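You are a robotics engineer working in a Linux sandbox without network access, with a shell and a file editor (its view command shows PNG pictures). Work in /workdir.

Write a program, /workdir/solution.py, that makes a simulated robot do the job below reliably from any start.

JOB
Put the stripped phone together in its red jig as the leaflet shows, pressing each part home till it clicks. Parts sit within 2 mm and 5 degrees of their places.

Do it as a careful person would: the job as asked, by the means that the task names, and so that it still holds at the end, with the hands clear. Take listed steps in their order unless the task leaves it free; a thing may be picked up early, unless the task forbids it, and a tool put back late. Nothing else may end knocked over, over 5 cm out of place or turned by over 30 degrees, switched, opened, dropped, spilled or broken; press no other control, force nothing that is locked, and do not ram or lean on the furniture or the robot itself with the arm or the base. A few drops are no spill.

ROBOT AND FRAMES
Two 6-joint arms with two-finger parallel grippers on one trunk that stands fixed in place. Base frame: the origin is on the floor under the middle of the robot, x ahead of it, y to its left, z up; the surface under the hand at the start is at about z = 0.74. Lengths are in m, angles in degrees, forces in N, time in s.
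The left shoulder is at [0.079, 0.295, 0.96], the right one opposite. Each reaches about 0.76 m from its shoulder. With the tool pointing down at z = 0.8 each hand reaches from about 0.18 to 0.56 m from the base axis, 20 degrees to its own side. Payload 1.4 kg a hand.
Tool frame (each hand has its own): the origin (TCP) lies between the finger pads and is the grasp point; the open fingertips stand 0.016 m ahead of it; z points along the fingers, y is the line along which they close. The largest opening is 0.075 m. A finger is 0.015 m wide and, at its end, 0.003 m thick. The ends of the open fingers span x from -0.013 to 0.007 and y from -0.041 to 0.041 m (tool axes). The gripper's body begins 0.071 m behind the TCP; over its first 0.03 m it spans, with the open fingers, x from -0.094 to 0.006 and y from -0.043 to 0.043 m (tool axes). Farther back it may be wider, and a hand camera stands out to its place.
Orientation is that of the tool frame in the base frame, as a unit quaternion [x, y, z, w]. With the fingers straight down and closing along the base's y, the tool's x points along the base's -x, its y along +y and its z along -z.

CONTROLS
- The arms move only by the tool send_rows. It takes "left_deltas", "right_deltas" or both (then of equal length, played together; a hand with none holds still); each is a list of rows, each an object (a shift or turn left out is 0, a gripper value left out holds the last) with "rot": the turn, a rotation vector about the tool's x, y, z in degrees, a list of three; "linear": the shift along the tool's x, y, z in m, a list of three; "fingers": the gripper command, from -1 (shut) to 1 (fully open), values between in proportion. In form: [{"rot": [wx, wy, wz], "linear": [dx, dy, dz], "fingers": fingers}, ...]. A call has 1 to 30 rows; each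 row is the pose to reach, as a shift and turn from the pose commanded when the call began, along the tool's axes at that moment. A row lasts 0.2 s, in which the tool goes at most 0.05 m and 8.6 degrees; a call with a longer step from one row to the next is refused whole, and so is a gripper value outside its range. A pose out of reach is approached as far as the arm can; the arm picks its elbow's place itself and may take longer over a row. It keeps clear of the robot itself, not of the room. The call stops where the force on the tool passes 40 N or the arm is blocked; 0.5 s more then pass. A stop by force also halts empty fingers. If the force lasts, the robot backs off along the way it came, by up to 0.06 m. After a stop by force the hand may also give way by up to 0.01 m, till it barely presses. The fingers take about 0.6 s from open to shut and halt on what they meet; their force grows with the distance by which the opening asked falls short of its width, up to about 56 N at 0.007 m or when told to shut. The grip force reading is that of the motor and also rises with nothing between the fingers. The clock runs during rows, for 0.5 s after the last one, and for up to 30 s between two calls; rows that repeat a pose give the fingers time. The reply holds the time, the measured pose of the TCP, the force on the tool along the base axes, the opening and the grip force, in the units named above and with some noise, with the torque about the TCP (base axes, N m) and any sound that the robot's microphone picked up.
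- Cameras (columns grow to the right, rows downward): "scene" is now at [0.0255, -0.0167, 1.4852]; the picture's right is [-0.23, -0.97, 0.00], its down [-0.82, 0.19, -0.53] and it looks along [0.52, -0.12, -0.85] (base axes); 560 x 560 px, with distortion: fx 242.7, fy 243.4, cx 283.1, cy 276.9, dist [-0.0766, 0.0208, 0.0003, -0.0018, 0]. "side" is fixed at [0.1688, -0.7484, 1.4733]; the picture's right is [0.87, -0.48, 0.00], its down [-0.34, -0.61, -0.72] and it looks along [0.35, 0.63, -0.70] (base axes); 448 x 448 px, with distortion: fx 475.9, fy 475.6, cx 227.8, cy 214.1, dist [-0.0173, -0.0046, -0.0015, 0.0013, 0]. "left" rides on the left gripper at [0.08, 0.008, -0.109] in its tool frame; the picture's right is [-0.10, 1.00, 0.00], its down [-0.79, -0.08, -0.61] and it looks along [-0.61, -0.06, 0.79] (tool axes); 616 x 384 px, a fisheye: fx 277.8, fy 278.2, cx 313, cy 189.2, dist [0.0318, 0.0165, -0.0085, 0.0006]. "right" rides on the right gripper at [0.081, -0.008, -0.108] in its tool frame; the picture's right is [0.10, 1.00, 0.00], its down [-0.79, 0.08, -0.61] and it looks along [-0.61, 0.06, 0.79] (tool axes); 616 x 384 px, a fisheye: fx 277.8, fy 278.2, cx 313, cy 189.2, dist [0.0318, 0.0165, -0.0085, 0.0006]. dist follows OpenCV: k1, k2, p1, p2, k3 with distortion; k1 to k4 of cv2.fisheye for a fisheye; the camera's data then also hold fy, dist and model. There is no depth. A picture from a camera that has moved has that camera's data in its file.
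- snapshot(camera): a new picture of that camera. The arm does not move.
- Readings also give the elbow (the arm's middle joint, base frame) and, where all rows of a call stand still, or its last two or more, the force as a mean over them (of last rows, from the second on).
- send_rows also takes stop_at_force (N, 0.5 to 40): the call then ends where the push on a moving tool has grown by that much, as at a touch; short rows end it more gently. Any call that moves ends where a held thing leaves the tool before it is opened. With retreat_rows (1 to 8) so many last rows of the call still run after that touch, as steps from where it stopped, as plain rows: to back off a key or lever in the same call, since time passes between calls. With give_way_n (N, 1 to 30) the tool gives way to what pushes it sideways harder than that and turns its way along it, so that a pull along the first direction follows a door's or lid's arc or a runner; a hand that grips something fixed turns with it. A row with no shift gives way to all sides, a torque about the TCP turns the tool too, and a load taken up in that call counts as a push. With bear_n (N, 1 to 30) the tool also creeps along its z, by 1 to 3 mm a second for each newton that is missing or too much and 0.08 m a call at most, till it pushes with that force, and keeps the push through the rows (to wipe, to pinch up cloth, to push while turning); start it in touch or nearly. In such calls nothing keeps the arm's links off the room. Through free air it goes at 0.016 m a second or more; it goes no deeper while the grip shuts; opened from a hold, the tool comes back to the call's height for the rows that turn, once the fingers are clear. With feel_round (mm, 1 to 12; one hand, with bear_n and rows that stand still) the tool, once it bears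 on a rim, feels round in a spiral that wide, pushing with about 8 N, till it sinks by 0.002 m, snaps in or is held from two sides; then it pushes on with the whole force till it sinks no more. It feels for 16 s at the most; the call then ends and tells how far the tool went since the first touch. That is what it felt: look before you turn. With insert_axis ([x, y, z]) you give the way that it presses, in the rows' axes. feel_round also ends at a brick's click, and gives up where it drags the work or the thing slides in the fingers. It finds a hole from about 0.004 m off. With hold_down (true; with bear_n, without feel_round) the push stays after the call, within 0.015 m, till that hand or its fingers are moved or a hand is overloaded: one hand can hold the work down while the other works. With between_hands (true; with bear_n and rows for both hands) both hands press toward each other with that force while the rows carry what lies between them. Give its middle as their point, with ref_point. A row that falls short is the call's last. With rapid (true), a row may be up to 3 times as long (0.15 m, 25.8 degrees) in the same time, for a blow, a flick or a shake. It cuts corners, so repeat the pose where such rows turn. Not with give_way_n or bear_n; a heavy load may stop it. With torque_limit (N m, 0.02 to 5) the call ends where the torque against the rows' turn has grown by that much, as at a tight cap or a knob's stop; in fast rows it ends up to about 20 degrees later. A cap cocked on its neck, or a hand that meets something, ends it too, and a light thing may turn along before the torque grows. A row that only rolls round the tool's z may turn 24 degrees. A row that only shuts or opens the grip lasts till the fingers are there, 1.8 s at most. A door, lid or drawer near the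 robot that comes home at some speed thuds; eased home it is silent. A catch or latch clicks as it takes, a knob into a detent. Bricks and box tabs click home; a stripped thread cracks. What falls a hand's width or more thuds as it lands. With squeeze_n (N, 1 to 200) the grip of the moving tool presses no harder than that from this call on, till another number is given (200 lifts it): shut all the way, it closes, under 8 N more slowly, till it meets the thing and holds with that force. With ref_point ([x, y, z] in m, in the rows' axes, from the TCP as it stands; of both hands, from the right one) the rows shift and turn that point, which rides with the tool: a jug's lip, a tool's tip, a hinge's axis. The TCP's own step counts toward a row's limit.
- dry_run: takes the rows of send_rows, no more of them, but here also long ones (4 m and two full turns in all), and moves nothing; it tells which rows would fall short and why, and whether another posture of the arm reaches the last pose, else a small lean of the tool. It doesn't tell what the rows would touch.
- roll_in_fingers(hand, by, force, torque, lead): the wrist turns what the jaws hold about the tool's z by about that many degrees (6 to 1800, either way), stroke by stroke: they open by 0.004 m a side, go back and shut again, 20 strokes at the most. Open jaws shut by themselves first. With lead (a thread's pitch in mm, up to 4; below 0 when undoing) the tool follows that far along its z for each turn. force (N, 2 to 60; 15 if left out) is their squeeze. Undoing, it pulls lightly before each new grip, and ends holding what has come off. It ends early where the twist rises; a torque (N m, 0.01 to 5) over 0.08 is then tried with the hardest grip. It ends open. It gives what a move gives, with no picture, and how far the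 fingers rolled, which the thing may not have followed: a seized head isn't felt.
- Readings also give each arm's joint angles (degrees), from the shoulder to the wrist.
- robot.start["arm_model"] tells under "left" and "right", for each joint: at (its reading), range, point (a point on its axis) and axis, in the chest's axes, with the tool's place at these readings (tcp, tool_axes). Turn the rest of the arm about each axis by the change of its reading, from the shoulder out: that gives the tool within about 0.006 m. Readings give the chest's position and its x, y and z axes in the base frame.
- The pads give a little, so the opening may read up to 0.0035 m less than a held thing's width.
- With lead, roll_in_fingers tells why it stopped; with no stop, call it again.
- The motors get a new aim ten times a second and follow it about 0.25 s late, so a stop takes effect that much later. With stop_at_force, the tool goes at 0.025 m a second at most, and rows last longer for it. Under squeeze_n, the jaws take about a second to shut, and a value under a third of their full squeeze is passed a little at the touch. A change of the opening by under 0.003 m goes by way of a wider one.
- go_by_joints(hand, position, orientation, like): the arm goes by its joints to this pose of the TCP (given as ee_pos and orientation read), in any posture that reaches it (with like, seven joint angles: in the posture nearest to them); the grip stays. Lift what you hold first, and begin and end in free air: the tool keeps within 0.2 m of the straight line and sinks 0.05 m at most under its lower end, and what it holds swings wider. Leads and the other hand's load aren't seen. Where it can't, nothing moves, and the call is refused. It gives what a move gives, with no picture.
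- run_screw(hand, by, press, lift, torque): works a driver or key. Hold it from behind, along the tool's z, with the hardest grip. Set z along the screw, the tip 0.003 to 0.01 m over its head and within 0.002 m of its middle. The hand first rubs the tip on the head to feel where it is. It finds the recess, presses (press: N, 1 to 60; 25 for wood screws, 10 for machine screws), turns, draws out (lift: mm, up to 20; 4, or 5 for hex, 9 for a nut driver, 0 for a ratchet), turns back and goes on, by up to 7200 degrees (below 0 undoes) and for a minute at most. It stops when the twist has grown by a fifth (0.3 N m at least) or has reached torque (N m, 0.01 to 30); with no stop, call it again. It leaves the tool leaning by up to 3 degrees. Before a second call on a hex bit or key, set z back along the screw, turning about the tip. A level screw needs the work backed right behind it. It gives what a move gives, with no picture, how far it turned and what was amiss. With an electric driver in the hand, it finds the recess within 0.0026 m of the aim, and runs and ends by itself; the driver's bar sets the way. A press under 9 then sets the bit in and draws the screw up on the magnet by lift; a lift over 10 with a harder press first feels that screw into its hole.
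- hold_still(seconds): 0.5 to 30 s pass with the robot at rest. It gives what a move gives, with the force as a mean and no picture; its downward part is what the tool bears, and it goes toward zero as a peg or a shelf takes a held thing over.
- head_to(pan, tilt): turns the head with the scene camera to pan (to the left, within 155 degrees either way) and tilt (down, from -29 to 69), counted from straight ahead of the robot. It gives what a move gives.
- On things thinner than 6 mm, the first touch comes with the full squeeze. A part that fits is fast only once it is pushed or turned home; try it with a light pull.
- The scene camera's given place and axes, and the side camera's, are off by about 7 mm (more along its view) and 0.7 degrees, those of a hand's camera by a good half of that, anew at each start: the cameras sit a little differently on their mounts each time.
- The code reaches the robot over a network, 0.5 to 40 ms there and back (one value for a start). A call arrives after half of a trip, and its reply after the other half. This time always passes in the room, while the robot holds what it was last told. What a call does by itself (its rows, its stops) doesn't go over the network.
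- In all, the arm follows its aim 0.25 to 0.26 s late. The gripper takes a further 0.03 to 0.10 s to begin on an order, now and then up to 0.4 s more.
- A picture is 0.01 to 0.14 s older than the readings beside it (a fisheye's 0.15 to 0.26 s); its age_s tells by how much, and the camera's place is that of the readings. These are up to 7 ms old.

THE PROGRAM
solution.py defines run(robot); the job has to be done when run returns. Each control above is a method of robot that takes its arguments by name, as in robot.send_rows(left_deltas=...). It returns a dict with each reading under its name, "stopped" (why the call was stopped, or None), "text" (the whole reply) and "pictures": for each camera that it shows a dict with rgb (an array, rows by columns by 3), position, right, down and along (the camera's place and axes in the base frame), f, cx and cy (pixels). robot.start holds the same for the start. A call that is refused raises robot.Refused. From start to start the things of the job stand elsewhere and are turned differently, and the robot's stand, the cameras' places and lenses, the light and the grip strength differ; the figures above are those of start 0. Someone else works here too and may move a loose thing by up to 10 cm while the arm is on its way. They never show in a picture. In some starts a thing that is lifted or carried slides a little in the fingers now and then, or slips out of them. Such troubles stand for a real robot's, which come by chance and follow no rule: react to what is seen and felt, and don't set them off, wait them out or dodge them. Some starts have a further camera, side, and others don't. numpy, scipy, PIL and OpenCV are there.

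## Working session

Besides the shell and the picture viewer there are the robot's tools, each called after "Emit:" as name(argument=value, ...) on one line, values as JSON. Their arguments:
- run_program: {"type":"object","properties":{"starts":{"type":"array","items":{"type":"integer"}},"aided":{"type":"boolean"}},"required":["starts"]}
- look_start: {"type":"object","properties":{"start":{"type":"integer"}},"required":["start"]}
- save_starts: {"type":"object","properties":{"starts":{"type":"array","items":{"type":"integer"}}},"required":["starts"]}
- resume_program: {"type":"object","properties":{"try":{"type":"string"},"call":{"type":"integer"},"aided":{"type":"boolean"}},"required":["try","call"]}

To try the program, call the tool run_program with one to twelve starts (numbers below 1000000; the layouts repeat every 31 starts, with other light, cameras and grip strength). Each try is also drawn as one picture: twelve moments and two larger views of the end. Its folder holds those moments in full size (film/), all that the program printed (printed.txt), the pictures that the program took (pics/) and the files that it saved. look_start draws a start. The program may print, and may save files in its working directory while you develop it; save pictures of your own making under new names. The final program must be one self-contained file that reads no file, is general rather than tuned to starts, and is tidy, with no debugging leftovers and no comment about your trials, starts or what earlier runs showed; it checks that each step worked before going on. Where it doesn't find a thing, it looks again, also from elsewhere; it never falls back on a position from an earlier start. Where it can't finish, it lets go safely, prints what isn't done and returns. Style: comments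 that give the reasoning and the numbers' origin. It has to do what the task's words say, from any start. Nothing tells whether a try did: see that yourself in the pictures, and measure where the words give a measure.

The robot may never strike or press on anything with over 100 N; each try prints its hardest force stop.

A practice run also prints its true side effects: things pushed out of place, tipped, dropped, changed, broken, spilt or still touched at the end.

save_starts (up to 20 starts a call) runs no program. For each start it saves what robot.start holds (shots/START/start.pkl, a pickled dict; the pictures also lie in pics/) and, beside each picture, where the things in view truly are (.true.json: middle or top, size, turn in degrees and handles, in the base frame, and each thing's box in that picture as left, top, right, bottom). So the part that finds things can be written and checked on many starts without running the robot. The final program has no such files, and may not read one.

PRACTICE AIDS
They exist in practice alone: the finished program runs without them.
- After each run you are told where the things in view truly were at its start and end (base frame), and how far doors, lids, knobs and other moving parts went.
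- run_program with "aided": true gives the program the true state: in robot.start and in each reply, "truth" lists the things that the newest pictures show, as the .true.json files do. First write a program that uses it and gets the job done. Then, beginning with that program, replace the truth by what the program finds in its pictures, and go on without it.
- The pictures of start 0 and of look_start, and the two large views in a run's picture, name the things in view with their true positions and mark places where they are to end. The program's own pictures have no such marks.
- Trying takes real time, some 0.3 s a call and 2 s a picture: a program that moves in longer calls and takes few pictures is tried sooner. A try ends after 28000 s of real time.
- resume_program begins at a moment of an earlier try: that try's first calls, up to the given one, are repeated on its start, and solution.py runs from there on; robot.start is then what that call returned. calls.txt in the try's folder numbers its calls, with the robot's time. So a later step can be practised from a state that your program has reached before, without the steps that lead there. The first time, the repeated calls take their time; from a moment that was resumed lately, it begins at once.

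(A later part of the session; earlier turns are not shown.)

```bash
cd /workdir; cat src/f_arm.py src/g_hand.py
```

```text
# ---------------------------------------------------------------- the arm's build

# From robot.start["arm_model"]. Joints: swing, shoulder, elbow, wrist pitch, wrist side, roll.
FOOT = {"left": np.array([60.0, 300.0, 960.0]), "right": np.array([60.0, -300.0, 960.0])}
SHOULDER_OUT, UPPER, FORE, WRIST, ELBOW_BEND = 20.0, 264.0, 252.24, 74.0, 13.76
WRIST_TO_TCP = np.array([44.0, 0.0, 166.3])
# With less bend than this in the elbow, small errors of the pose become large ones of the joints.
STRAIGHT = ELBOW_BEND + 15


class Setback(Exception):
    """A step didn't work; it may be tried again."""


class Lost(Setback):
    """A part isn't where it was thought to be."""


def forward(hand, q):
    swing = turn(2, q[0])
    slants = np.array([q[1], q[1] + q[2] - ELBOW_BEND, q[1] + q[2] + q[3]]) * DEG
    links = np.array([UPPER, FORE, WRIST])
    wrist = FOOT[hand] + swing @ (SHOULDER_OUT + links @ np.sin(slants), 0, links @ np.cos(slants))
    R = swing @ turn(1, q[1] + q[2] + q[3]) @ turn(0, q[4]) @ turn(2, q[5])
    return pose(R, wrist + R @ WRIST_TO_TCP)


def inverse(hand, T):
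    """Joint angles for a pose of the tool; where it is too far, the elbow comes out under 13.76."""
    wrist = T[:3, 3] - T[:3, :3] @ WRIST_TO_TCP - FOOT[hand]
    swing = np.arctan2(wrist[1], wrist[0]) / DEG
    R = turn(2, -swing) @ T[:3, :3]
    side = np.arcsin(-R[1, 2]) / DEG
    pitch = np.arctan2(R[0, 2], R[2, 2]) / DEG % 360
    roll = yaw_of((turn(1, pitch) @ turn(0, side)).T @ R)
    out = np.hypot(*wrist[:2]) - SHOULDER_OUT - WRIST * np.sin(pitch * DEG)
    up = wrist[2] - WRIST * np.cos(pitch * DEG)
    c = (out ** 2 + up ** 2 - UPPER ** 2 - FORE ** 2) / (2 * UPPER * FORE)
    bend = np.arccos(np.clip(c, -1, 1))
    shoulder = (np.arctan2(out, up) - np.arctan2(FORE * np.sin(bend), UPPER + FORE * np.cos(bend))) / DEG
    elbow = bend / DEG + ELBOW_BEND - 100 * max(c - 1, 0)
    return np.array([swing, shoulder, elbow, pitch - shoulder - elbow, side, roll])


def steerable(hand, T, pivot):
    """Joint angles for T; where the arm would be too straight, the tool leans out about the pivot."""
    out = pivot - FOOT[hand]
    axis = np.array([0, 0, 0, out[1], -out[0], 0]) / norm(out[:2])
    for lean in np.arange(0, 40, 0.2):
        q = inverse(hand, pose(p=pivot) @ step(lean * axis) @ pose(p=-pivot) @ T)
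        if q[2] >= STRAIGHT:
            return q
    raise Setback(f"the {hand} arm doesn't reach so far")


def leeway(q):
    """Degrees left before a joint's stop, or before the arm is too straight.

    Only the latter may be overstepped, as a slight lean makes up for it: 5 degrees for 25.
    """
    stops = min(140 - q[2], 84 - abs(q[3]), 84 - abs(q[4]), 114 - abs(q[5]))
    # By dry_run, the robot's chest stops the wrist at x = 230 and the hand's camera at x = 190.
    wrist, camera = carry(forward("right", q), [-WRIST_TO_TCP, (80, 0, -109)])[:, 0]
    return min(q[2] - STRAIGHT, stops) if stops > -4 and wrist > 245 and camera > 205 else -np.inf


def lever_arms(hand, q):
    """How far the hand lies out from the shoulder, elbow and wrist, each as a share of its most."""
    fore = FORE * np.sin((q[1] + q[2] - ELBOW_BEND) * DEG)
    hand_out = 130 * np.sin((q[1] + q[2] + q[3]) * DEG)
    return np.array([(UPPER * np.sin(q[1] * DEG) + fore + hand_out) / 500,
                     (fore + hand_out) / 300, hand_out / 130])


class Reckoning:
    """Kalman filter for where the hands truly are, given their readings, and where the plates lie.

    For each arm it holds the zero errors of the joints, their sag under the hand's weight, an
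    error of the tool's frame, and a part that is forgotten as the arm moves on (play in the gears
    and all that isn't modelled).
    """
    PLAY = np.array([0.15, 0.12, 0.12, 0.2, 0.25, 0.3])

    def __init__(self):
        self.forget()

    def forget(self):
        arm = np.r_[[2.0] * 6, [1.0] * 3, [1.0] * 3, [0.5] * 3, self.PLAY]
        self.x = np.zeros(2 * len(arm))
        self.P = np.diag(np.tile(arm, 2) ** 2)
        self.slot = {"left": np.arange(len(arm)), "right": len(arm) + np.arange(len(arm))}
        self.last = {}

    def put(self, name, T, spread):
        """Starts a plate anew at pose T, uncertain by so many mm and degrees."""
        if name not in self.slot:
            self.slot[name] = len(self.x) + np.arange(3)
            self.x, self.P = np.pad(self.x, (0, 3)), np.pad(self.P, (0, 3))
        i = self.slot[name]
        self.x[i] = T[0, 3], T[1, 3], yaw_of(T)
        self.P[i, :] = self.P[:, i] = 0
        self.P[i, i] = np.square([spread[0], spread[0], spread[1]])

    def loosen(self, name):
        """Allows for a loose plate having been nudged since it was last seen."""
        self.P[self.slot[name], self.slot[name]] += np.square([8.0, 8.0, 2.0])

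    def place(self, name, x=None):
        px, py, yaw = (self.x if x is None else x)[self.slot[name]]
        return flat(px, py, TABLE, yaw)

    def kept(self, hand, q):
        return np.exp(-norm(q - self.last.get(hand, q)) / 40)

    def tool(self, hand, q, x=None):
        e = (self.x if x is None else x)[self.slot[hand]]
        sag = np.r_[0, e[6:9] * lever_arms(hand, q), 0, 0]
        return forward(hand, q + e[:6] + sag + self.kept(hand, q) * e[15:]) @ step(e[9:15])

    def joints(self, hand, T):
        """The readings with which the tool truly is at T."""
        tip = carry(T, TIP_END)
        q = steerable(hand, T, tip)
        for _ in range(5):
            q = steerable(hand, T @ inv(self.tool(hand, q)) @ forward(hand, q), tip)
        return q

    def move_on(self, hand, q):
        i, kept = self.slot[hand][15:], self.kept(hand, q)
        self.x[i] *= kept
        self.P[i, :] *= kept
        self.P[:, i] *= kept
        self.P[i, i] += (1.1 - kept ** 2) * self.PLAY ** 2
        self.last[hand] = q

    def expect(self, hand, name):
        """The plate's pose in the tool's frame, and the slopes of a step from it."""
        def seen(x):
            return inv(self.tool(hand, self.last[hand], x)) @ self.place(name, x)
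        T = seen(self.x)
        return T, slopes(lambda x: unstep(inv(T) @ seen(x)), self.x)

    def learn(self, hand, name, seen, covariance):
        """Takes in a fit that had this filter's expectation as its prior."""
        _, H = self.expect(hand, name)
        prior = H @ self.P @ H.T
        gain = self.P @ H.T @ np.linalg.inv(prior)
        for _ in range(4):
            now = inv(self.tool(hand, self.last[hand])) @ self.place(name)
            self.x = self.x + gain @ unstep(inv(now) @ seen)
        self.P = self.P - gain @ (prior - covariance) @ gain.T
        self.P = (self.P + self.P.T) / 2


# ---------------------------------------------------------------- moving a hand

def upright(heading, lean=0.0):
    """Tool axes: fingers down, camera behind the heading, tips leaning forward."""
    return turn(2, heading) @ turn(1, -lean) @ DOWN


def tip_at(R, point):
    """The tool's pose with these axes and the end of its fingers at the point."""
    return pose(R, point - R @ TIP_END)


class Hand:
    # Friction holds each joint until its aim is this far off (degrees, measured by slow steps).
    STICK = np.array([0.3, 1.3, 1.2, 0.9, 0.7, 0.7])
    # Every arrival ends with the joints turning slowly this way, as they do when the hand sinks.
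    # Friction and play are then the same each time, and the joints trail their aims by about LAG.
    WAY = np.array([1.0, 1.0, 1.0, -1.0, 1.0, 1.0])
    RUN_UP = np.array([0.5, 0.2, 0.9, 1.0, 1.1, 1.0])
    # N m for each degree between aim and reading, measured by pressing on the jig.
    STIFFNESS = np.array([80, 80, 80, 10, 10, 10]) * DEG
    LAG = np.array([0.28, 0.77, 0.2, -0.15, 0.46, 0.38])

    def __init__(self, robot, name, reckoning, sounds):
        self.robot, self.name, self.reckoning, self.sounds = robot, name, reckoning, sounds
        self.held, self.stopped, self.grey = None, False, np.full(3, 140.0)
        self.take(robot.start)
        self.aim, self.lag, self.arrivals = self.read, self.LAG, 0
        view = View(robot.start["pictures"][name])
        self.in_camera, self.calibrated = inv(view.told) @ self.read, False
        self.calibrate(view)

    def calibrate(self, view):
        found = find_fingertips(view, self.in_camera, self.opening)
        if found is not None:
            self.in_camera, self.calibrated = found, True

    def listen(self, reply):
        """A part that goes home snaps; one that comes out again pops."""
        self.sounds += re.findall("snap|pop", reply.get("heard") or "")

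    def take(self, reply):
        self.listen(reply)
        self.reply = reply
        self.read = pose(Rotation.from_quat(reply[self.name + "_orientation"]).as_matrix(),
                         1000 * np.array(reply[self.name + "_ee_pos"]))
        self.q = inverse(self.name, self.read)
        self.opening = 1000 * reply[self.name + "_grip_width"]
        self.force = np.array(reply[self.name + "_force"])

    def tip(self):
        return carry(self.tool(), TIP_END)

    def tool(self):
        return self.reckoning.tool(self.name, self.q)

    def camera(self):
        return self.tool() @ inv(self.in_camera)

    def joints(self, T):
        return self.reckoning.joints(self.name, T)

    def reset(self, T):
        """Goes to a pose by the joints, after which the commanded pose is known exactly."""
        self.take(self.robot.go_by_joints(
            hand=self.name, position=list(T[:3, 3] / 1000),
            orientation=list(Rotation.from_matrix(T[:3, :3]).as_quat())))
        self.aim, self.stopped = T, bool(self.reply["stopped"])
        if self.stopped:
            self.aim = self.read
            raise Setback(f"the {self.name} arm stopped on its way")

    def start_afresh(self):
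        """Rises clear of the work from wherever a stop has left the hand."""
        self.send(self.rise(max(TABLE + 55 - self.tip()[2], 10)))
        self.reset(self.aim)

    def send(self, path, opening=None, **how):
        """Plays one row for each set of joint angles."""
        aims = [self.aim]
        for q in path:
            start, x = aims[-1], unstep(inv(aims[-1]) @ forward(self.name, q))
            n = int(max(norm(x[:3]) / 48, norm(x[3:]) / 8.3)) + 1
            aims += [start @ step(x * (k + 1) / n) for k in range(n)]
        for first in range(1, len(aims), 30):
            rows = []
            for aim in aims[first:first + 30]:
                x = unstep(inv(self.aim) @ aim)
                rows.append({"linear": list(x[:3] / 1000), "rot": list(x[3:])})
                if opening is not None:
                    rows[-1]["fingers"] = float(np.clip(opening / 37.5 - 1, -1, 1))
            self.take(self.robot.send_rows(**{self.name + "_deltas": rows}, **how))
            self.aim = aim
            if self.reply["stopped"] or "out of reach" in self.reply["text"]:
                self.aim, self.stopped = self.read, True
                raise Setback(f"the {self.name} arm stopped: {self.reply['stopped'] or 'out of reach'}")

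    def aimed(self):
        return inverse(self.name, self.aim)

    def relax(self):
        """Aims the joints where they are."""
        self.send([self.q] * 2)

    def grip(self, opening, rows=2, press=0.0, **how):
        """Moves the fingers. Their jolt frees the joints, so these must first be aimed where they are."""
        if not press and abs(self.aimed() - self.q).max() > 0.45:
            self.relax()
        aim = self.q + self.lag + self.load((0, 0, -press)) if press else self.aimed()
        self.send([aim] * rows, opening, **how)

    def rise(self, by):
        """Rows that lift the hand straight up. They are long and lead each joint by its friction, so
        that all joints start at once; else the tips would first sweep sideways."""
        n = int(by / 21) + 1
        ups = [self.joints(shifted(self.tool(), z=by * (k + 1) / n)) for k in range(n)]
        return [up + self.STICK * np.clip((ups[-1] - self.q) / 0.3, -1, 1) for up in ups + ups[-1:]]

    def swing(self, start, end):
        """Rows from one set of joint angles to another, eased, and never below the lower end."""
        def tip(q):
            return carry(self.reckoning.tool(self.name, q), TIP_END)
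        twist = norm(unstep(inv(forward(self.name, start)) @ forward(self.name, end))[3:])
        far = max(norm(tip(end) - tip(start)) / 25, norm(end - start) / 5, twist / 4.8)
        n = int(np.ceil(max(far, 1.3 * np.sqrt(far))))
        path = []
        for t in 0.5 - 0.5 * np.cos(np.arange(1, n + 1) * np.pi / n):
            q = start + t * (end - start)
            for _ in range(2):
                low = tip(start)[2] + t * (tip(end)[2] - tip(start)[2]) - tip(q)[2]
                q[1] += low / (tip(q + np.eye(6)[1])[2] - tip(q)[2])
            path.append(q)
        # Drawing the arm in, the shoulder trails by up to 2 degrees, which lets the hand hang 18 mm low.
        drawing = np.clip(np.diff([q[1] for q in [start] + path]) / 0.5, -1, 0)
        return list(path + drawing[:, None] * (0, 2, 0, 0, 0, 0))

    def arrive(self, T, over=0.0, press=0.0, opening=None):
        """Comes down on the true pose T, always in the same way.

        On the way there the tips keep so high over the bench; at the end they press so hard.
        """
        def lacking(T):
            return TABLE + over - carry(T, TIP_END)[2]
        q = self.joints(T)
        high = self.joints(shifted(T, z=6)) + self.lag - self.WAY * self.RUN_UP
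        back = high - 2 * self.WAY * self.STICK
        path = self.rise(lacking(self.tool())) if lacking(self.tool()) > 5 else [self.aimed()]
        if lacking(T) > 25:
            path += self.swing(path[-1], self.joints(shifted(T, z=lacking(T))))
        path = path + self.swing(path[-1], back) if over or abs(back - path[-1]).max() > 6 else [back]
        path += [back] + list(np.linspace(high - 0.6 * self.WAY * self.STICK, q + self.lag, 6))
        # Trailing takes the aim up to 20 mm under the bench; more would be a blow.
        if min(carry(self.reckoning.tool(self.name, row), TIP_END)[2] for row in path) < TABLE - 25:
            raise Setback(f"the {self.name} hand's way leads into the bench")
        if press:
            path += [q + self.lag + self.load((0, 0, -k * press), q) for k in (0.3, 0.65, 1)]
        self.send(path + path[-1:], opening)
        if not press and not self.touches():
            self.arrivals += 1
            self.lag = self.lag + np.clip(q - self.q, -1, 1) / min(self.arrivals + 1, 6)

    def squeezes(self):
        """The grip force reads 14 N or more with a part between the fingers, and under 2 N without."""
        return self.reply[self.name + "_grasp_force"] > 6

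    def touches(self):
        """After an arrival in free air, friction shows as an upward force of less than 2 N."""
        return self.force[2] > 2.3

    def load(self, force, q=None):
        """How far the joints' aims must lead for the tips to push with this force, and only so."""
        J = slopes(lambda q: carry(forward(self.name, q), TIP_END), self.q if q is None else q)
        return J.T @ np.array(force, float) / (1000 * DEG * self.STIFFNESS)

    def look(self):
        """A picture without the gripper in it."""
        reply = self.robot.snapshot(camera=self.name)
        self.listen(reply)
        self.picture = reply["pictures"][self.name]
        view = View(self.picture)
        view.grey = self.grey
        if not self.calibrated and self.opening > 60:
            self.calibrate(view)
        hide_gripper(view, self.in_camera, self.opening)
        self.reckoning.move_on(self.name, self.q)
        return view

    def sight(self, view, plate, start=None):
        """Fits a plate in the picture and learns from it; says whether that worked."""
        T, H = self.reckoning.expect(self.name, plate.name)
        T, prior = self.in_camera @ T, H @ self.reckoning.P @ H.T
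        fit = fit_plate(view, plate, T, prior, start)
        if fit is None:
            tries = [fit_plate(view, plate, T, prior, T @ flat(x, y, 0))
                     for x in (-16, 0, 16) for y in (-16, 0, 16) if x or y]
            fit = max(filter(None, tries), key=lambda f: f[2], default=None)
        if fit is not None:
            self.reckoning.learn(self.name, plate.name, inv(self.in_camera) @ fit[0], fit[1])
            grey = bench_grey(view, plate, fit[0])
            view.grey = self.grey = self.grey if grey is None else grey
        return fit is not None


# ---------------------------------------------------------------- grips

class Grip:
    """A way to hold a level part: heading in its frame, lean, and a shift along the heading."""

    def __init__(self, part, heading, lean, along=0.0):
        self.part, self.heading, self.lean, self.along = part, heading, lean, along
        self.width = part.size[1 if heading % 180 == 0 else 0]
        R = upright(0, lean)
        # Leaning, the tips touch a thin part only near their lower corner.
        middle = R @ (TIP_END + (np.clip(lean / 4, -4, 4), 0, 0))
        lowest = min((R @ (x, 0, TIP_END[2]))[2] for x in TIP[0][1:3])
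        self.tool = flat(0, 0, 0, heading) @ pose(R, (along - middle[0], 0, -lowest))

    def at(self, T, height=0.0):
        """The tool's pose with the tips' lowest corner so high over the underside of the part at T."""
        return shifted(T @ self.tool, z=height)

    def __repr__(self):
        return f"Grip({self.heading}, {self.lean}, {self.along})"


def grips(part, across):
    """All grips that close across the given axes of a part."""
    for heading in [h for axis in across for h in {"y": (0, 180), "x": (90, -90)}[axis]]:
        spare = part.size[0 if heading % 180 == 0 else 1] / 2 - 12
        for along in [a for a in (0, -10, 10, -20, 20, -30, 30) if a == 0 or abs(a) <= spare]:
            for lean in range(-24, 37, 4):
                yield Grip(part, heading, lean, along)
```

```bash
cd /workdir; sed -n 1,330p src/h_job.py
```

```text
# ---------------------------------------------------------------- the job

ASIDE = {"left": pose(upright(45), (215, 480, 950)), "right": pose(upright(-45), (215, -480, 950))}
WAITING = {"left": pose(upright(0), (330, 330, 835)), "right": pose(upright(0), (330, -330, 835))}
CARRY = 40.0
SQUEEZE = 20.0


def level(T, z):
    return flat(T[0, 3], T[1, 3], z, yaw_of(T))


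def is_level(T):
    return T[2, 2] > np.cos(DEG)


def offset(P, S):
    """How far P lies from S along the axes of S, and how far it is turned."""
    return unstep(inv(S) @ P)[[0, 1, 5]]


def gap(plate, T, points):
    """How far the nearest of the points lies outside the plate at T; below 0 if inside."""
    return (abs(carry(inv(T), points)[..., :2]) - plate.size / 2).max(-1).min()


def rim(thing, T):
    return carry(T, along_edges(at_height(outline(*thing.size), 0), 12))


def rest_of(part):
    return LARGE if part in LARGE_PARTS or part is HANDLE else SMALL


class Job:
    def __init__(self, robot):
        self.robot, self.reckoning, self.sounds = robot, Reckoning(), []
        self.left, self.right = self.hands = [Hand(robot, name, self.reckoning, self.sounds) for name in FOOT]
        self.lies = {}          # where the parts lie that have left their posts
        self.fitted = []
        self.heard = 0          # how many of the sounds came before the present part was taken up
        self.laid_with = {}     # the grip with which each part was laid in
        self.misses = []        # the parts and headings of the grips that have failed
        self.not_at = []        # the parts and places at which they were looked for in vain
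        self.dropped = None     # a part that has slipped out and is yet to be looked for
        self.borrowed = None    # where the large rest stood before it was pulled nearer

    # ------------------------------------------------------------ what is where

    def place(self, plate):
        return self.reckoning.place(plate.name)

    def seat(self, part):
        return self.place(JIG) @ part.seat

    def where(self, part):
        return self.lies.get(part, self.place(rest_of(part)) @ part.slot)

    def clicks(self):
        """How many parts are home, going by the sounds."""
        return self.sounds.count("snap") - self.sounds.count("pop")

    def snapped(self):
        return self.sounds[self.heard:][-1:] == ["snap"]

    def ground(self, points, but):
        """The height of whatever stands at each of these points, leaving out one part."""
        blocks = [(p.size, self.place(p), p.top) for p in (JIG, SMALL, LARGE)]
        blocks.append((PANEL.size, self.place(JIG), CHASSIS))
        for p in ORDER:
            blocks += [(p.post, self.place(rest_of(p)) @ post, 0) for post in p.posts]
            if p is not but and not (p is FRAME and p in self.fitted):
                blocks.append((p.size, self.where(p), p.top))
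        z = np.full(len(points), TABLE)
        for size, T, top in blocks:
            xy = (points[:, :2] - T[:2, 3]) @ np.linalg.inv(T[:2, :2]).T
            z = np.where((abs(xy) < size / 2).all(1), np.maximum(z, xy @ T[2, :2] + T[2, 3] + top), z)
        return z

    def settled(self, part, T):
        """The pose in which the part comes to lie if it is let go at T: with its middle as low as can be."""
        for P in (shifted(self.seat(part), z=PROUD), self.place(rest_of(part)) @ part.slot):
            if norm((T - P)[:2, 3]) < 5:
                return level(T, P[2, 3])
        xy = grid(part.size - 3, 2.5)
        z = self.ground(carry(level(T, 0), at_height(xy, 0)), part)
        a, b, middle = linprog([0, 0, 1], -np.c_[xy, np.ones(len(xy))], -z, bounds=(None, None)).x
        if np.hypot(a, b) > 0.7:
            # From so steep a lean it slides off.
            return level(T, z.min())
        return level(T, middle) @ step([0, 0, 0, np.arctan(b) / DEG, -np.arctan(a) / DEG, 0])

    def blocked(self, grip, room=10):
        """How high over the part's underside the fingers, opened with so much room, meet something."""
        points = [(x, side * (grip.width / 2 + y), z) for z, near, far, thick in np.linspace(*TIP, 5)
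                  for x in np.linspace(near, far, 5) for y in np.linspace(2, room / 2 + thick, 3) for side in (-1, 1)]
        points = carry(grip.at(self.where(grip.part)), points)
        return (self.ground(points, grip.part) - points[:, 2]).max()

    def as_now(self, plate):
        """The plate without the parts that have left it."""
        left = [p for p in ORDER if rest_of(p) is plate and (p not in self.lies or self.on_post(p))]
        return plate if plate is JIG else rest(plate.name, plate.size, left)

    def overview(self, plates):
        """Finds plates with the head camera, with the arms out of its way."""
        for hand in self.hands:
            hand.reset(ASIDE[hand.name])
        for pan in (None, 0, -25, 25):
            if pan is not None:
                self.robot.head_to(pan=pan, tilt=55)
            view = View(self.robot.snapshot(camera="scene")["pictures"]["scene"])
            bench = inv(view.told) @ flat(500, -150, TABLE)
            colour, free = view.from_above(bench, 170, 5)
            view.grey = np.median(colour[free], 0)
            for plate in list(plates):
                if plate.name in self.reckoning.slot:
                    T, score = search(view, self.as_now(plate), inv(view.told) @ self.place(plate), 220, 40)
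                else:
                    T, score = search(view, plate, bench, 450)
                note("overview", plate.name, (view.told @ T)[:2, 3], yaw_of(view.told @ T), score)
                if score > 0.4:
                    self.reckoning.put(plate.name, view.told @ T, (12, 2))
                    plates = [p for p in plates if p is not plate]
            if not plates:
                return
        raise Setback(f"the {plates[0].name} isn't to be seen")

    def approach(self, hand, plate):
        """Takes a closer look at a plate that the head camera has found to within 30 mm."""
        self.use(hand)
        hand.arrive(self.over(hand, self.place(plate)[:3, 3], 110), 110, opening=75)
        view = hand.look()
        # From afar, a plate's ends are hard to tell apart.
        T = inv(hand.camera()) @ self.place(plate)
        found = [search(view, self.as_now(plate), T @ flat(0, 0, 0, yaw), 55, 10) for yaw in (0, 90, 180, 270)]
        best = np.argmax([score for _, score in found])
        note("turns", plate.name, np.array([score for _, score in found]), offset(found[best][0], T))
        if best:
            self.reckoning.put(plate.name, self.place(plate) @ flat(0, 0, 0, 90 * best), (12, 2))
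        hand.sight(view, plate, found[best][0])
        hand.arrive(self.over(hand, self.place(plate)[:3, 3], 60), 60)
        if plate not in self.look(hand).plates:
            raise Setback(f"the {plate.name} isn't where it seemed")

    def survey(self):
        """Finds the plates, and lets each arm learn its errors from them."""
        self.reckoning.forget()
        self.overview([JIG, SMALL, LARGE])
        for hand, plate in ((self.left, SMALL), (self.right, LARGE), (self.right, JIG)):
            self.approach(hand, plate)
            if plate is not LARGE:
                # Between the jig and the small rest, both arms see both.
                hand.arrive(self.over(hand, (self.place(JIG) + self.place(SMALL))[:3, 3] / 2, 90), 60)
                self.look(hand)

    def find_again(self, plate):
        """Looks for a rest from afar and from close by; says whether it has been moved."""
        before = self.place(plate)
        self.overview([plate])
        self.approach(self.left if plate is SMALL else self.right, plate)
        return abs(offset(self.place(plate), before)).max() > 12

    def over(self, hand, point, height):
        """A pose from which the hand's camera sees a point well: as far out as the arm allows."""
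        out = point[:2] - FOOT[hand.name][:2]
        heading = np.arctan2(out[1], out[0]) / DEG
        far = np.clip(norm(out) + 30, 280, 440)
        R = upright(heading, np.clip((norm(out) - far) / 8, 0, 20))
        return tip_at(R, np.r_[FOOT[hand.name][:2] + out / norm(out) * far, TABLE + height])

    def look(self, hand, view=None):
        """A picture from the hand; the plates in it tell where the hand truly is."""
        view, tip = view or hand.look(), hand.tip()
        near = sorted((JIG, SMALL, LARGE), key=lambda p: gap(p, self.place(p), tip))
        view.plates = [p for p in near if gap(p, self.place(p), tip) < 70 + tip[2] - TABLE and hand.sight(view, p)]
        note("look", self.robot.n, hand.name, [p.name for p in view.plates], "innov", hand.tip() - tip)
        return view

    def match(self, camera, view, part, P, reach, turns):
        """Where the part matches the picture best near P, and how well."""
        T, score = search(view, part, inv(camera) @ P, reach, turns)
        T, eye = camera @ T, camera[:3, 3]
        for _ in range(2):
            # The height that it is taken to lie at shifts it along the line of sight.
            top, rise = carry(T, (0, 0, part.top)), self.settled(part, T)[2, 3] - T[2, 3]
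            T = shifted(T, *(top - eye) * rise / (top[2] - eye[2]))
        return self.settled(part, T), score

    def locate(self, hand, view, part, half):
        """Finds the part near where it is thought to lie."""
        camera, before = hand.camera(), self.where(part)
        P, score = self.match(camera, view, part, before, half, 10 + half / 2)
        note("locate", part.name, round(score, 2), offset(P, before))
        # The farther from its expected place, the better the match has to be.
        if score < np.interp(norm(offset(P, before)[:2]), (3, 10), (0.22, 0.38)):
            raise Lost(f"the {part.name} isn't there")
        spread = [2, 2, 0.1, 0.2, 0.2, 4] if is_level(P) else [3, 3, 2, 5, 5, 5]
        T = camera @ fit_faces(view, part.faces, part.paints, inv(camera) @ P, spread)[0]
        self.lies[part] = level(T, P[2, 3]) if is_level(P) else T
        note("   fit", offset(self.lies[part], before), round(self.lies[part][2, 3] - TABLE, 1), "tilt", np.arccos([P[2, 2] - 1e-9, T[2, 2] - 1e-9]) / DEG, tr(self.robot, part, self))
        return self.lies[part]

    def hide_others(self, camera, view, part):
        """Leaves out of a picture what might be mistaken for the part."""
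        for other in ORDER:
            if other is not part and (other not in self.fitted or other.radius < 15):
                view.hide(carry(inv(camera) @ self.where(other), np.vstack(other.faces)), 1)
            if part.radius < 15 and other.radius < 15:
                post = inv(camera) @ self.place(SMALL) @ other.slot
                view.hide(carry(post, at_height(outline(*other.post), SMALL.top - POSTS, -2)), 1)

    def hunt(self, part):
        """Looks for a part that has slipped, or been moved with or without its rest."""
        last = self.where(part)
        if self.on_post(part) and self.find_again(rest_of(part)):
            self.lies.pop(part, None)
            return
        best, most = last, 0.35
        for x, y in ((0, 0), (-70, 0), (80, 0), (0, 140), (0, -140), (-70, 140), (-70, -140)):
            spot = shifted(last, x, y)[:3, 3]
            hand = min(self.hands, key=lambda hand: norm(FOOT[hand.name] - spot))
            self.use(hand)
            hand.arrive(self.over(hand, np.maximum(spot, (300, -np.inf, 0)), 70), 60, opening=75)
            view, camera = self.look(hand), hand.camera()
            self.hide_others(camera, view, part)
            for _ in range(2):
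                P, _ = self.match(camera, view, part, flat(*spot[:2], TABLE + 6, yaw_of(last)), 130, 180)
                P, score = self.match(camera, view, part, P, 6, 18)
                # It is seldom more than 110 mm away, or where it wasn't before.
                score *= np.interp(norm((P - last)[:2, 3]), (110, 220), (1, 0.75))
                score *= 0.7 ** any(p is part and norm((P - T)[:2, 3]) < 6 for p, T in self.not_at)
                note("hunt", P[:3, 3], round(yaw_of(P)), round(np.arccos(P[2, 2] - 1e-9) / DEG), score, tr(self.robot, part, self))
                if score > most:
                    best, most = P, score
                if most > 0.62:
                    self.lies[part] = best
                    return
                view.hide(carry(inv(camera) @ P, part.faces[0] * (0.5, 0.5, 1)), 1)
        self.lies[part] = best

    # ------------------------------------------------------------ handling

    def use(self, hand):
        """Sends the other hand out of this one's way."""
        for other in self.hands:
            if other is not hand:
                self.park(other)

    def park(self, hand):
        if norm((WAITING[hand.name] - hand.tool())[:3, 3]) > 30 and hand.tip()[2] < TABLE + 160:
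            path = hand.rise(max(TABLE + 60 - hand.tip()[2], 1))
            hand.send(path + hand.swing(path[-1], hand.joints(WAITING[hand.name])))

    def choose(self, hand, part, across, poses, least=0, fit=lambda grip: True):
        """The most upright grip that the arm can take with the part at each of these poses,
        at the last with the least leeway given."""
        def worth(grip):
            room = [min(leeway(inverse(hand.name, grip.at(T, h))) for h in (0, 25)) for T in poses]
            if room[-1] < least or min(room[:-1], default=0) < 0:
                return -np.inf
            return (min(*room, 16) - 0.2 * abs(grip.lean) - 0.1 * abs(grip.along)
                    - 4 * self.misses.count((part, grip.heading)))
        ranked = sorted(((worth(grip), grip) for grip in grips(part, across)), key=lambda pair: -pair[0])
        return next((grip for value, grip in ranked if value > -np.inf and fit(grip)), None)

    def sees_end(self, grip, height=4.0):
        """Whether one of the jig's ends is in sight with the part held over its seat."""
        view, hand = View(self.right.picture), self.right
        jig = hand.in_camera @ inv(grip.at(grip.part.seat, height))
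        hide_gripper(view, hand.in_camera, grip.width)
        view.hide(carry(jig @ shifted(grip.part.seat, z=height), np.vstack(grip.part.faces)), 2)
        points = [[(side * x, y, JIG.top) for side in (-1, 1) for y in range(-48, 49, 3)] for x in (86, 97)]
        return view.sample(view.project(carry(jig, points)))[1].all(0).sum() >= 8

    def seating_grip(self, part, *poses, least=0, fit=lambda grip: True):
        return self.choose(self.right, part, part.across, [self.seat(part), *poses], least,
                           lambda grip: fit(grip) and self.sees_end(grip))

    def pick(self, hand, grip, least=0):
        """Takes the part from where it lies; says False if it lies too differently for this grip."""
        part, before, self.heard = grip.part, self.where(grip.part), len(self.sounds)
        in_phone = gap(PANEL, self.place(JIG), before[:3, 3]) < 0
        self.use(hand)
        around = self.ground(carry(before, at_height(grid(part.size + 60, 5), 0)), part).max()
        room = 9 if in_phone or self.blocked(grip, 16) > 1 else 16
        hand.arrive(grip.at(before, max(16, around + 9 - before[2, 3])), CARRY, opening=min(75, grip.width + room))
        if gap(rest_of(part), self.place(rest_of(part)), before[:3, 3]) < 0:
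            self.reckoning.loosen(rest_of(part).name)
        P = self.locate(hand, self.look(hand), part, 8 if in_phone else 25)
        if abs(unstep(inv(before) @ P)).max() > 12 or leeway(inverse(hand.name, grip.at(P))) < least - 4:
            return False
        # On a post, and over the phone's pocket walls, the tips go by sight. On the bench, and beside
        # the flex on the battery, they go down till they touch what the part lies on.
        by_sight = self.on_post(part) or in_phone and part is not FLEX
        tips = part.tips if self.on_post(part) else min(0.8, part.top - 1.1) if by_sight else 0.0
        touch = 0.0 if by_sight else 2.0
        T = grip.at(P, tips)

        def near(more):
            miss = unstep(inv(T) @ hand.tool())
            note("pick miss", miss, hand.force)
            return norm(miss[:2]) < 1.6 + more and abs(miss[2]) < (0.5 if in_phone else 0.9) + more + touch
        for k in range(10 if by_sight else 3):
            hand.arrive(T, press=touch)
            if near(0.1 * k):
                if by_sight:
                    hand.relax()
                if near(0.1 * k + 0.4):
                    break
        if (hand.tool() - T)[2, 3] < part.top + 2.5:
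            # Shutting farther than needed for the squeeze would only make a miss worse.
            hand.grip(grip.width - 5, 7, press=touch, squeeze_n=SQUEEZE)
        note("closed", hand.opening, hand.reply[hand.name + "_grasp_force"], unstep(inv(T) @ hand.tool()))
        if not hand.squeezes() or not -3 < hand.opening - grip.width < 1.5:
            self.misses.append((part, grip.heading))
            hand.grip(min(75, grip.width + 9), 3)
            # After every second miss, it is in doubt whether the part is there at all.
            raise (Setback if sum(p is part for p, _ in self.misses) % 2 else Lost)(
                f"the fingers missed the {part.name}")
        # The jaws have centred the part and turned it square to themselves.
        x, _, z = (flat(0, 0, 0, -grip.heading) @ inv(P) @ hand.tool() @ inv(grip.tool))[:3, 3]
        hand.held = grip, inv(Grip(part, grip.heading, grip.lean, grip.along + x).at(np.eye(4), 0 if touch else z))
        return True

    def on_post(self, part):
        P = self.where(part)
        return is_level(P) and abs(P[2, 3] - TABLE - POSTS) < 0.1 and gap(JIG, self.place(JIG), P[:3, 3]) > 0

    def holds(self, hand):
```

```bash
cd /workdir; sed -n 331,800p src/h_job.py
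```

```text
        return hand.squeezes() and abs(hand.opening - hand.held[0].width) < 3.5

    def check_hold(self, hand):
        if not self.holds(hand):
            raise Setback(f"the {hand.held[0].part.name} slipped")

    def let_go(self, hand, room, press=0.0):
        grip, held = hand.held
        self.lies[grip.part], hand.held = self.settled(grip.part, hand.tool() @ held), None
        hand.grip(min(75, grip.width + room), 2, press=press)

    def set_down(self, hand):
        """Lays the held part on the bare bench, where and how the right hand can best take it."""
        grip, held = hand.held
        second = self.seating_grip(grip.part)
        nearest = -75 if hand is self.left else -200    # the left arm must stay clear of the right
        others = [(p, self.place(p)) for p in (JIG, SMALL, LARGE)]
        others += [(p, P) for p, P in self.lies.items() if p is not grip.part and p not in self.fitted]

        def worth(T):
            clear = min(gap(p, P, T[:3, 3]) for p, P in others) - grip.part.radius
            room = min(leeway(inverse(hand.name, T @ inv(held))), leeway(inverse("right", second.at(T))))
            return (min(clear, 45) + 2 * min(room, 20) - 0.05 * abs(wrap(yaw_of(T) + second.heading))
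                    - 0.03 * norm(T[:3, 3] - self.place(JIG)[:3, 3]))
        spot = max((flat(x, y, TABLE, yaw) for x in (310, 340, 370) for y in range(nearest, 101, 25)
                    for yaw in range(-180, 180, 15)), key=worth)
        note("spot", spot[:2, 3], yaw_of(spot), worth(spot), second)
        low = min(0.0, carry(inv(held), TIP_END)[2])
        hand.arrive(shifted(spot, z=-low) @ inv(held), CARRY, press=2)
        self.check_hold(hand)
        self.let_go(hand, 14, press=1)

    def hover(self, part, tips):
        """How high over its seat a part, with the tips so far under it, is clear of rims and neighbours."""
        tops = [p.seat[2, 3] + p.height for p in self.fitted if gap(part, part.seat, rim(p, p.seat)) < 4]
        return max(PROUD + 2, max(tops + [CHASSIS + 0.8]) + 1.2 + max(tips, 0) - part.seat[2, 3])

    def measure_hold(self, view, grip, held):
        """The held part's pose in the tool's frame. It may have slid along the jaws, but hardly else."""
        part, T = grip.part, self.right.in_camera @ held
        along = np.array([1.0, 0.0] if grip.heading % 180 == 0 else [0.0, 1.0])
        found, score = search(view, part, T, 0.6 + 12 * along, 0)
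        note("held search", score, offset(found, T))
        if score < 0.2:
            raise Setback(f"the {part.name} doesn't sit right in the fingers")
        # The outline tells much about a large part, but a small one's is mixed up with shadows.
        free = (part.radius / 55) ** 2
        spread = np.r_[0.15 + free * along, 0.15 + free / 2, 0.15 + free * along[::-1], 0.5]
        T, spread = fit_faces(view, part.faces, part.paints, T @ flat(*along * offset(found, T)[:2], 0), spread)
        note("in hand", unstep(inv(self.right.in_camera @ held) @ T), spread, self.right.opening)
        return inv(self.right.in_camera) @ T

    def lay_in(self):
        """Brings the part in the right hand over its seat, and lets it go just above."""
        hand = self.right
        grip, as_taken = hand.held
        part, held = grip.part, as_taken
        self.laid_with[part] = grip
        height = self.hover(part, -carry(inv(held), TIP_END)[2])

        def near(within):
            miss = unstep(inv(self.seat(part)) @ hand.tool() @ held)
            note("   miss", miss, hand.force, tr(self.robot, part, self) if within == 0.9 + 0.1 * look else "")
            return (norm(miss[:2]) + abs(miss[5]) * DEG * part.radius / 2 < within
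                    and abs(miss[2] - height) < 2 * within and not hand.touches())
        hand.arrive(shifted(self.seat(part), z=height + 3) @ inv(held), CARRY)
        # Should the part snap in while it is held, lifting it would pull the phone out of the jig.
        for look in range(5):
            if self.snapped():
                break
            self.check_hold(hand)
            view = hand.look()
            held = self.measure_hold(view, grip, as_taken)
            hand.held = grip, held
            view.hide(carry(hand.in_camera @ held, np.vstack(part.faces)), 2)
            if JIG not in self.look(hand, view).plates:
                raise Setback("the jig isn't in sight")
            if near(0.9 + 0.1 * look):
                break
            # Friction allows no small corrections, so the hand comes down afresh till it is near enough.
            for k in range(12):
                hand.arrive(shifted(self.seat(part), z=height) @ inv(held))
                if self.snapped() or near(0.65 + 0.05 * k):
                    break
                height += 0.3 * hand.touches()
            hand.relax()
        self.let_go(hand, 7)
        note("opened", unstep(inv(self.seat(part)) @ hand.tool() @ held))
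        hand.send(hand.rise(20))

    def stance(self, grip):
        """Tool axes for pressing. Leaning tips would tip a small part, so the hand stands as upright
        as it can; with the wrist rolled sideways it reaches 50 mm farther."""
        point = shifted(self.seat(grip.part) @ grip.part.push, z=25)[:3, 3]
        out = point - FOOT["right"]
        heading = np.arctan2(out[1], out[0]) / DEG
        own = wrap(yaw_of(self.seat(grip.part)) + grip.heading - heading)
        for lean, roll in product(range(40), (own, np.copysign(95, own))):
            R = upright(heading, lean) @ turn(2, -roll)
            if leeway(inverse("right", tip_at(R, point))) > 10:
                return R
        raise Setback(f"the {grip.part.name}'s seat is out of reach")

    def inspect(self, grip):
        """A picture of the part at its seat, from the stance in which it is pressed."""
        point = carry(self.seat(grip.part), (0, 0, grip.part.height + 10))
        self.right.arrive(tip_at(self.stance(grip), point), CHASSIS + 10, opening=min(75, grip.width + 12))
        return self.look(self.right)

    def press(self, grip):
        """Presses on the part with the shut fingertips, harder and harder, till something clicks."""
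        hand, part, heard = self.right, grip.part, len(self.sounds)
        top = part.top if part.radius > 10 else part.height
        T = tip_at(self.stance(grip), carry(self.where(part) @ part.push, (0, 0, top)))
        hand.arrive(shifted(T, z=8), opening=0)
        if part.push[0, 3]:
            self.look(hand)
        hand.arrive(T, press=2)
        note("touch", (hand.tool() - T)[:3, 3], hand.force, "lean", round(np.arccos(-T[2, 2]) / DEG))
        # A part that lies right goes in with 2 to 4 N, a large one with up to 9 N.
        for last, force in ((2, 4), (4, 6), (6, 9), (9, 13))[:2 if part.radius < 20 else 4]:
            if "snap" in self.sounds[heard:]:
                break
            hand.send([hand.q + hand.lag + hand.load((0, 0, -f)) for f in np.linspace(last, force, 3)[1:]])
            note("press", force, (hand.tool() - T)[:3, 3], hand.force)
        hand.send(hand.rise(20))

    def pull(self, plate, target):
        """Slides the large rest over the bench by the post that the battery has left free."""
        hand = self.right
        grip = self.choose(hand, HANDLE, "xy", [T @ HANDLE.slot for T in (self.place(plate), target)])
        if grip is None:
            raise Setback(f"the {plate.name} is out of reach")
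        self.use(hand)
        hand.arrive(grip.at(self.where(HANDLE), 16), CARRY, opening=grip.width + 20)
        self.reckoning.loosen(plate.name)
        if plate not in self.look(hand).plates:
            self.find_again(plate)
            return
        start = self.place(plate)
        hand.arrive(grip.at(self.where(HANDLE), HANDLE.tips))
        hand.grip(0, 7, squeeze_n=40)
        note("handle", grip, hand.opening)
        if abs(hand.opening - grip.width) < 4:
            hold, way = inv(start) @ hand.tool(), unstep(inv(start) @ target)
            path = [hand.joints(start @ step(t * way) @ hold) for t in np.linspace(0, 1, int(norm(way) / 5) + 3)]
            lead = hand.STICK * np.clip(np.gradient(path, axis=0) / 0.15, -1, 1)
            try:
                hand.send(list(path + 0.6 * lead + hand.load((0, 0, -2))) + path[-1:])
            finally:
                self.reckoning.put(plate.name, hand.tool() @ inv(hold), (8, 3))
            note("pulled", offset(self.place(plate), target), hand.force, hand.opening)
        hand.grip(grip.width + 16, 3)
        hand.arrive(grip.at(self.where(HANDLE), 40))
        self.look(hand)
        note("rest at", offset(self.place(plate), target))

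    def bring_nearer(self, part):
        """Pulls the large rest just so far that all that is left on it is within reach, if it can."""
        start = self.place(LARGE)

        def will_do(T):
            swept = np.vstack([rim(LARGE, start @ step(t * unstep(inv(start) @ T))) for t in (0.25, 0.5, 1)])
            clear = min(15, gap(JIG, self.place(JIG), rim(LARGE, start)))
            return (norm((T @ PANEL.slot)[:2, 3] - FOOT["right"][:2]) < 505
                    and gap(JIG, self.place(JIG), swept) >= clear
                    and gap(LARGE, T, rim(JIG, self.place(JIG))) > 0)
        moves = sorted(((x, y, yaw) for x in range(0, -241, -10) for y in range(-60, 61, 20)
                        for yaw in (0, -10, 10, -20, 20)), key=lambda m: norm(m))
        for x, y, yaw in moves:
            T = shifted(start, x, y) @ flat(0, 0, 0, yaw)
            if will_do(T) and self.seating_grip(part, T @ part.slot, least=16):
                note("pull by", x, y, yaw)
                self.borrowed = start if self.borrowed is None else self.borrowed
                self.lies.pop(part, None)
                self.pull(LARGE, T)
                return True
        return False

    # ------------------------------------------------------------ the steps

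    def take_to_seat(self, part):
        """Brings the part one stage nearer to its seat."""
        P = self.where(part)
        # A nearly straight arm is unsteady. The battery's post, once it is free, is a handle on the rest.
        if part in LARGE_PARTS[1:] and self.on_post(part):
            if not self.seating_grip(part, P, least=8) and self.bring_nearer(part):
                return

        def as_usual(grip):
            # The small parts are taken flush with the tips, as only level ground allows.
            if part in self.laid_with and norm((P - self.seat(part))[:2, 3]) < 5:
                return True
            height = self.blocked(grip)
            return height < 1 and (height > -1 or part in LARGE_PARTS and self.on_post(part))
        grip = is_level(P) and self.seating_grip(part, P, fit=as_usual)
        note("stage", part.name, P[:3, 3], yaw_of(P), grip)
        if grip:
            if self.pick(self.right, grip):
                self.lay_in()
            return
        hands = sorted(self.hands, key=lambda hand: norm(FOOT[hand.name] - P[:3, 3]))
        for most, least, hand in product((1, 2.5, 5, 30), (0, -25), hands):
            grip = self.choose(hand, part, "y" if part.size[0] > 70 else "xy", [P], least,
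                               lambda grip: self.blocked(grip) < most)
            note("relay", hand.name, most, grip)
            if grip:
                if self.pick(hand, grip, least):
                    self.set_down(hand)
                return
        raise Lost(f"the {part.name} is out of reach")

    def lies_right(self, grip, within):
        """Whether the part lies near enough to its seat to be pressed. A click doesn't straighten it."""
        part = grip.part
        miss = offset(self.locate(self.right, self.inspect(grip), part, 8), self.seat(part))
        note("lies", miss)
        return norm(miss[:2]) < within and abs(miss[2]) < min(3.6, 2 / part.radius / DEG)

    def press_home(self, part):
        """Presses the part, if it lies at its seat, till it clicks; says whether it has."""
        if part not in self.laid_with or norm(offset(self.where(part), self.seat(part))[:2]) > 8:
            return False
        for first in (True, False):
            if self.snapped():
                break
            # A gentle press does no harm, so the first is tried even if the part seems rather far off.
            if not self.lies_right(self.laid_with[part], 2.6 if first or "snap" in self.sounds[self.heard:] else 1.4):
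                return False
            self.press(self.laid_with[part])
        note("HOME?", self.sounds[self.heard:], tr(self.robot, part, self))
        return "snap" in self.sounds[self.heard:]

    def mend(self):
        """A pop tells that a part has come out, but not which: those on top are pressed again."""
        last = self.fitted[-1]
        on_top = [p for i, p in enumerate(self.fitted)
                  if all(gap(q, q.seat, (p.seat @ p.push)[:3, 3]) > 0 for q in self.fitted[i + 1:])]
        for part in sorted(on_top, key=lambda p: (p is last, gap(last, last.seat, rim(p, p.seat)))):
            if self.clicks() >= len(self.fitted):
                return
            note("mend", part.name)
            grip = self.laid_with[part]
            if norm(offset(self.locate(self.right, self.inspect(grip), part, 8), self.seat(part))[:2]) > 4:
                self.fitted.remove(part)
                return
            self.lies[part] = self.seat(part)
            self.press(grip)

    def recover(self):
        """After a setback: whatever is still held is laid down, and the hands go clear."""
        # A stop sets the commanded poses of both hands to where they stand.
        self.left.stopped = self.right.stopped = self.left.stopped or self.right.stopped
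        for hand in self.hands:
            if hand.held and not self.holds(hand) and not self.snapped():
                self.dropped = hand.held[0].part
            if hand.held and (self.snapped() or not self.holds(hand)):
                self.let_go(hand, 10)
            if hand.stopped:
                hand.start_afresh()
            if hand.held:
                self.set_down(hand)
        if self.dropped:
            part, self.dropped = self.dropped, None
            self.hunt(part)

    def fit(self, part):
        """Takes the part a stage farther; says whether it is home."""
        try:
            if not self.press_home(part):
                self.take_to_seat(part)
                return False
        except Lost:
            self.not_at.append((part, self.where(part)))
            self.hunt(part)
            raise
        self.lies[part] = self.seat(part)
        self.fitted = [p for p in ORDER if p is part or p in self.fitted]
        return True

    def put_rest_back(self):
        if self.borrowed is None or abs(offset(self.place(LARGE), self.borrowed)).max() < 20:
            return True
        self.pull(LARGE, self.borrowed)
        return False

    def leave(self):
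        for hand in self.hands:
            self.park(hand)

    def attempt(self, tries, action, *things):
        """Repeats an action as long as it meets a setback or says False; says whether it got through."""
        for _ in range(tries):
            try:
                self.recover()
                if action(*things) is not False:
                    return True
            except (Setback, self.robot.Refused) as trouble:
                print(f"Setback: {trouble}.")
        return False

    def to_do(self):
        return [part for part in ORDER if part not in self.fitted]

    def assemble(self):
        # Each part covers or holds earlier ones, so work ends at the first that won't go in.
        for _ in range(len(ORDER) + 5):
            self.heard = len(self.sounds)
            note("=====", [p.name for p in self.to_do()[:1]], self.robot.n, self.robot.last["clock"], self.clicks())
            if not self.to_do() or not self.attempt(16, self.fit, self.to_do()[0]):
                return
            self.attempt(2, self.mend)


def run(robot):
    job = Job(robot)
    if job.attempt(3, job.survey):
        job.assemble()
    if not job.attempt(5, job.put_rest_back):
        print("Not done: the large rest isn't back in its place.")
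    if not job.attempt(3, job.leave):
        print("Not done: the hands aren't clear.")
    if job.to_do():
        print("Not fitted:", ", ".join(part.name for part in job.to_do()))
    elif job.clicks() < len(ORDER):
        print("Not sure: a part popped out and wasn't heard to go home again.")
    else:
        print("All parts have clicked home.")
```

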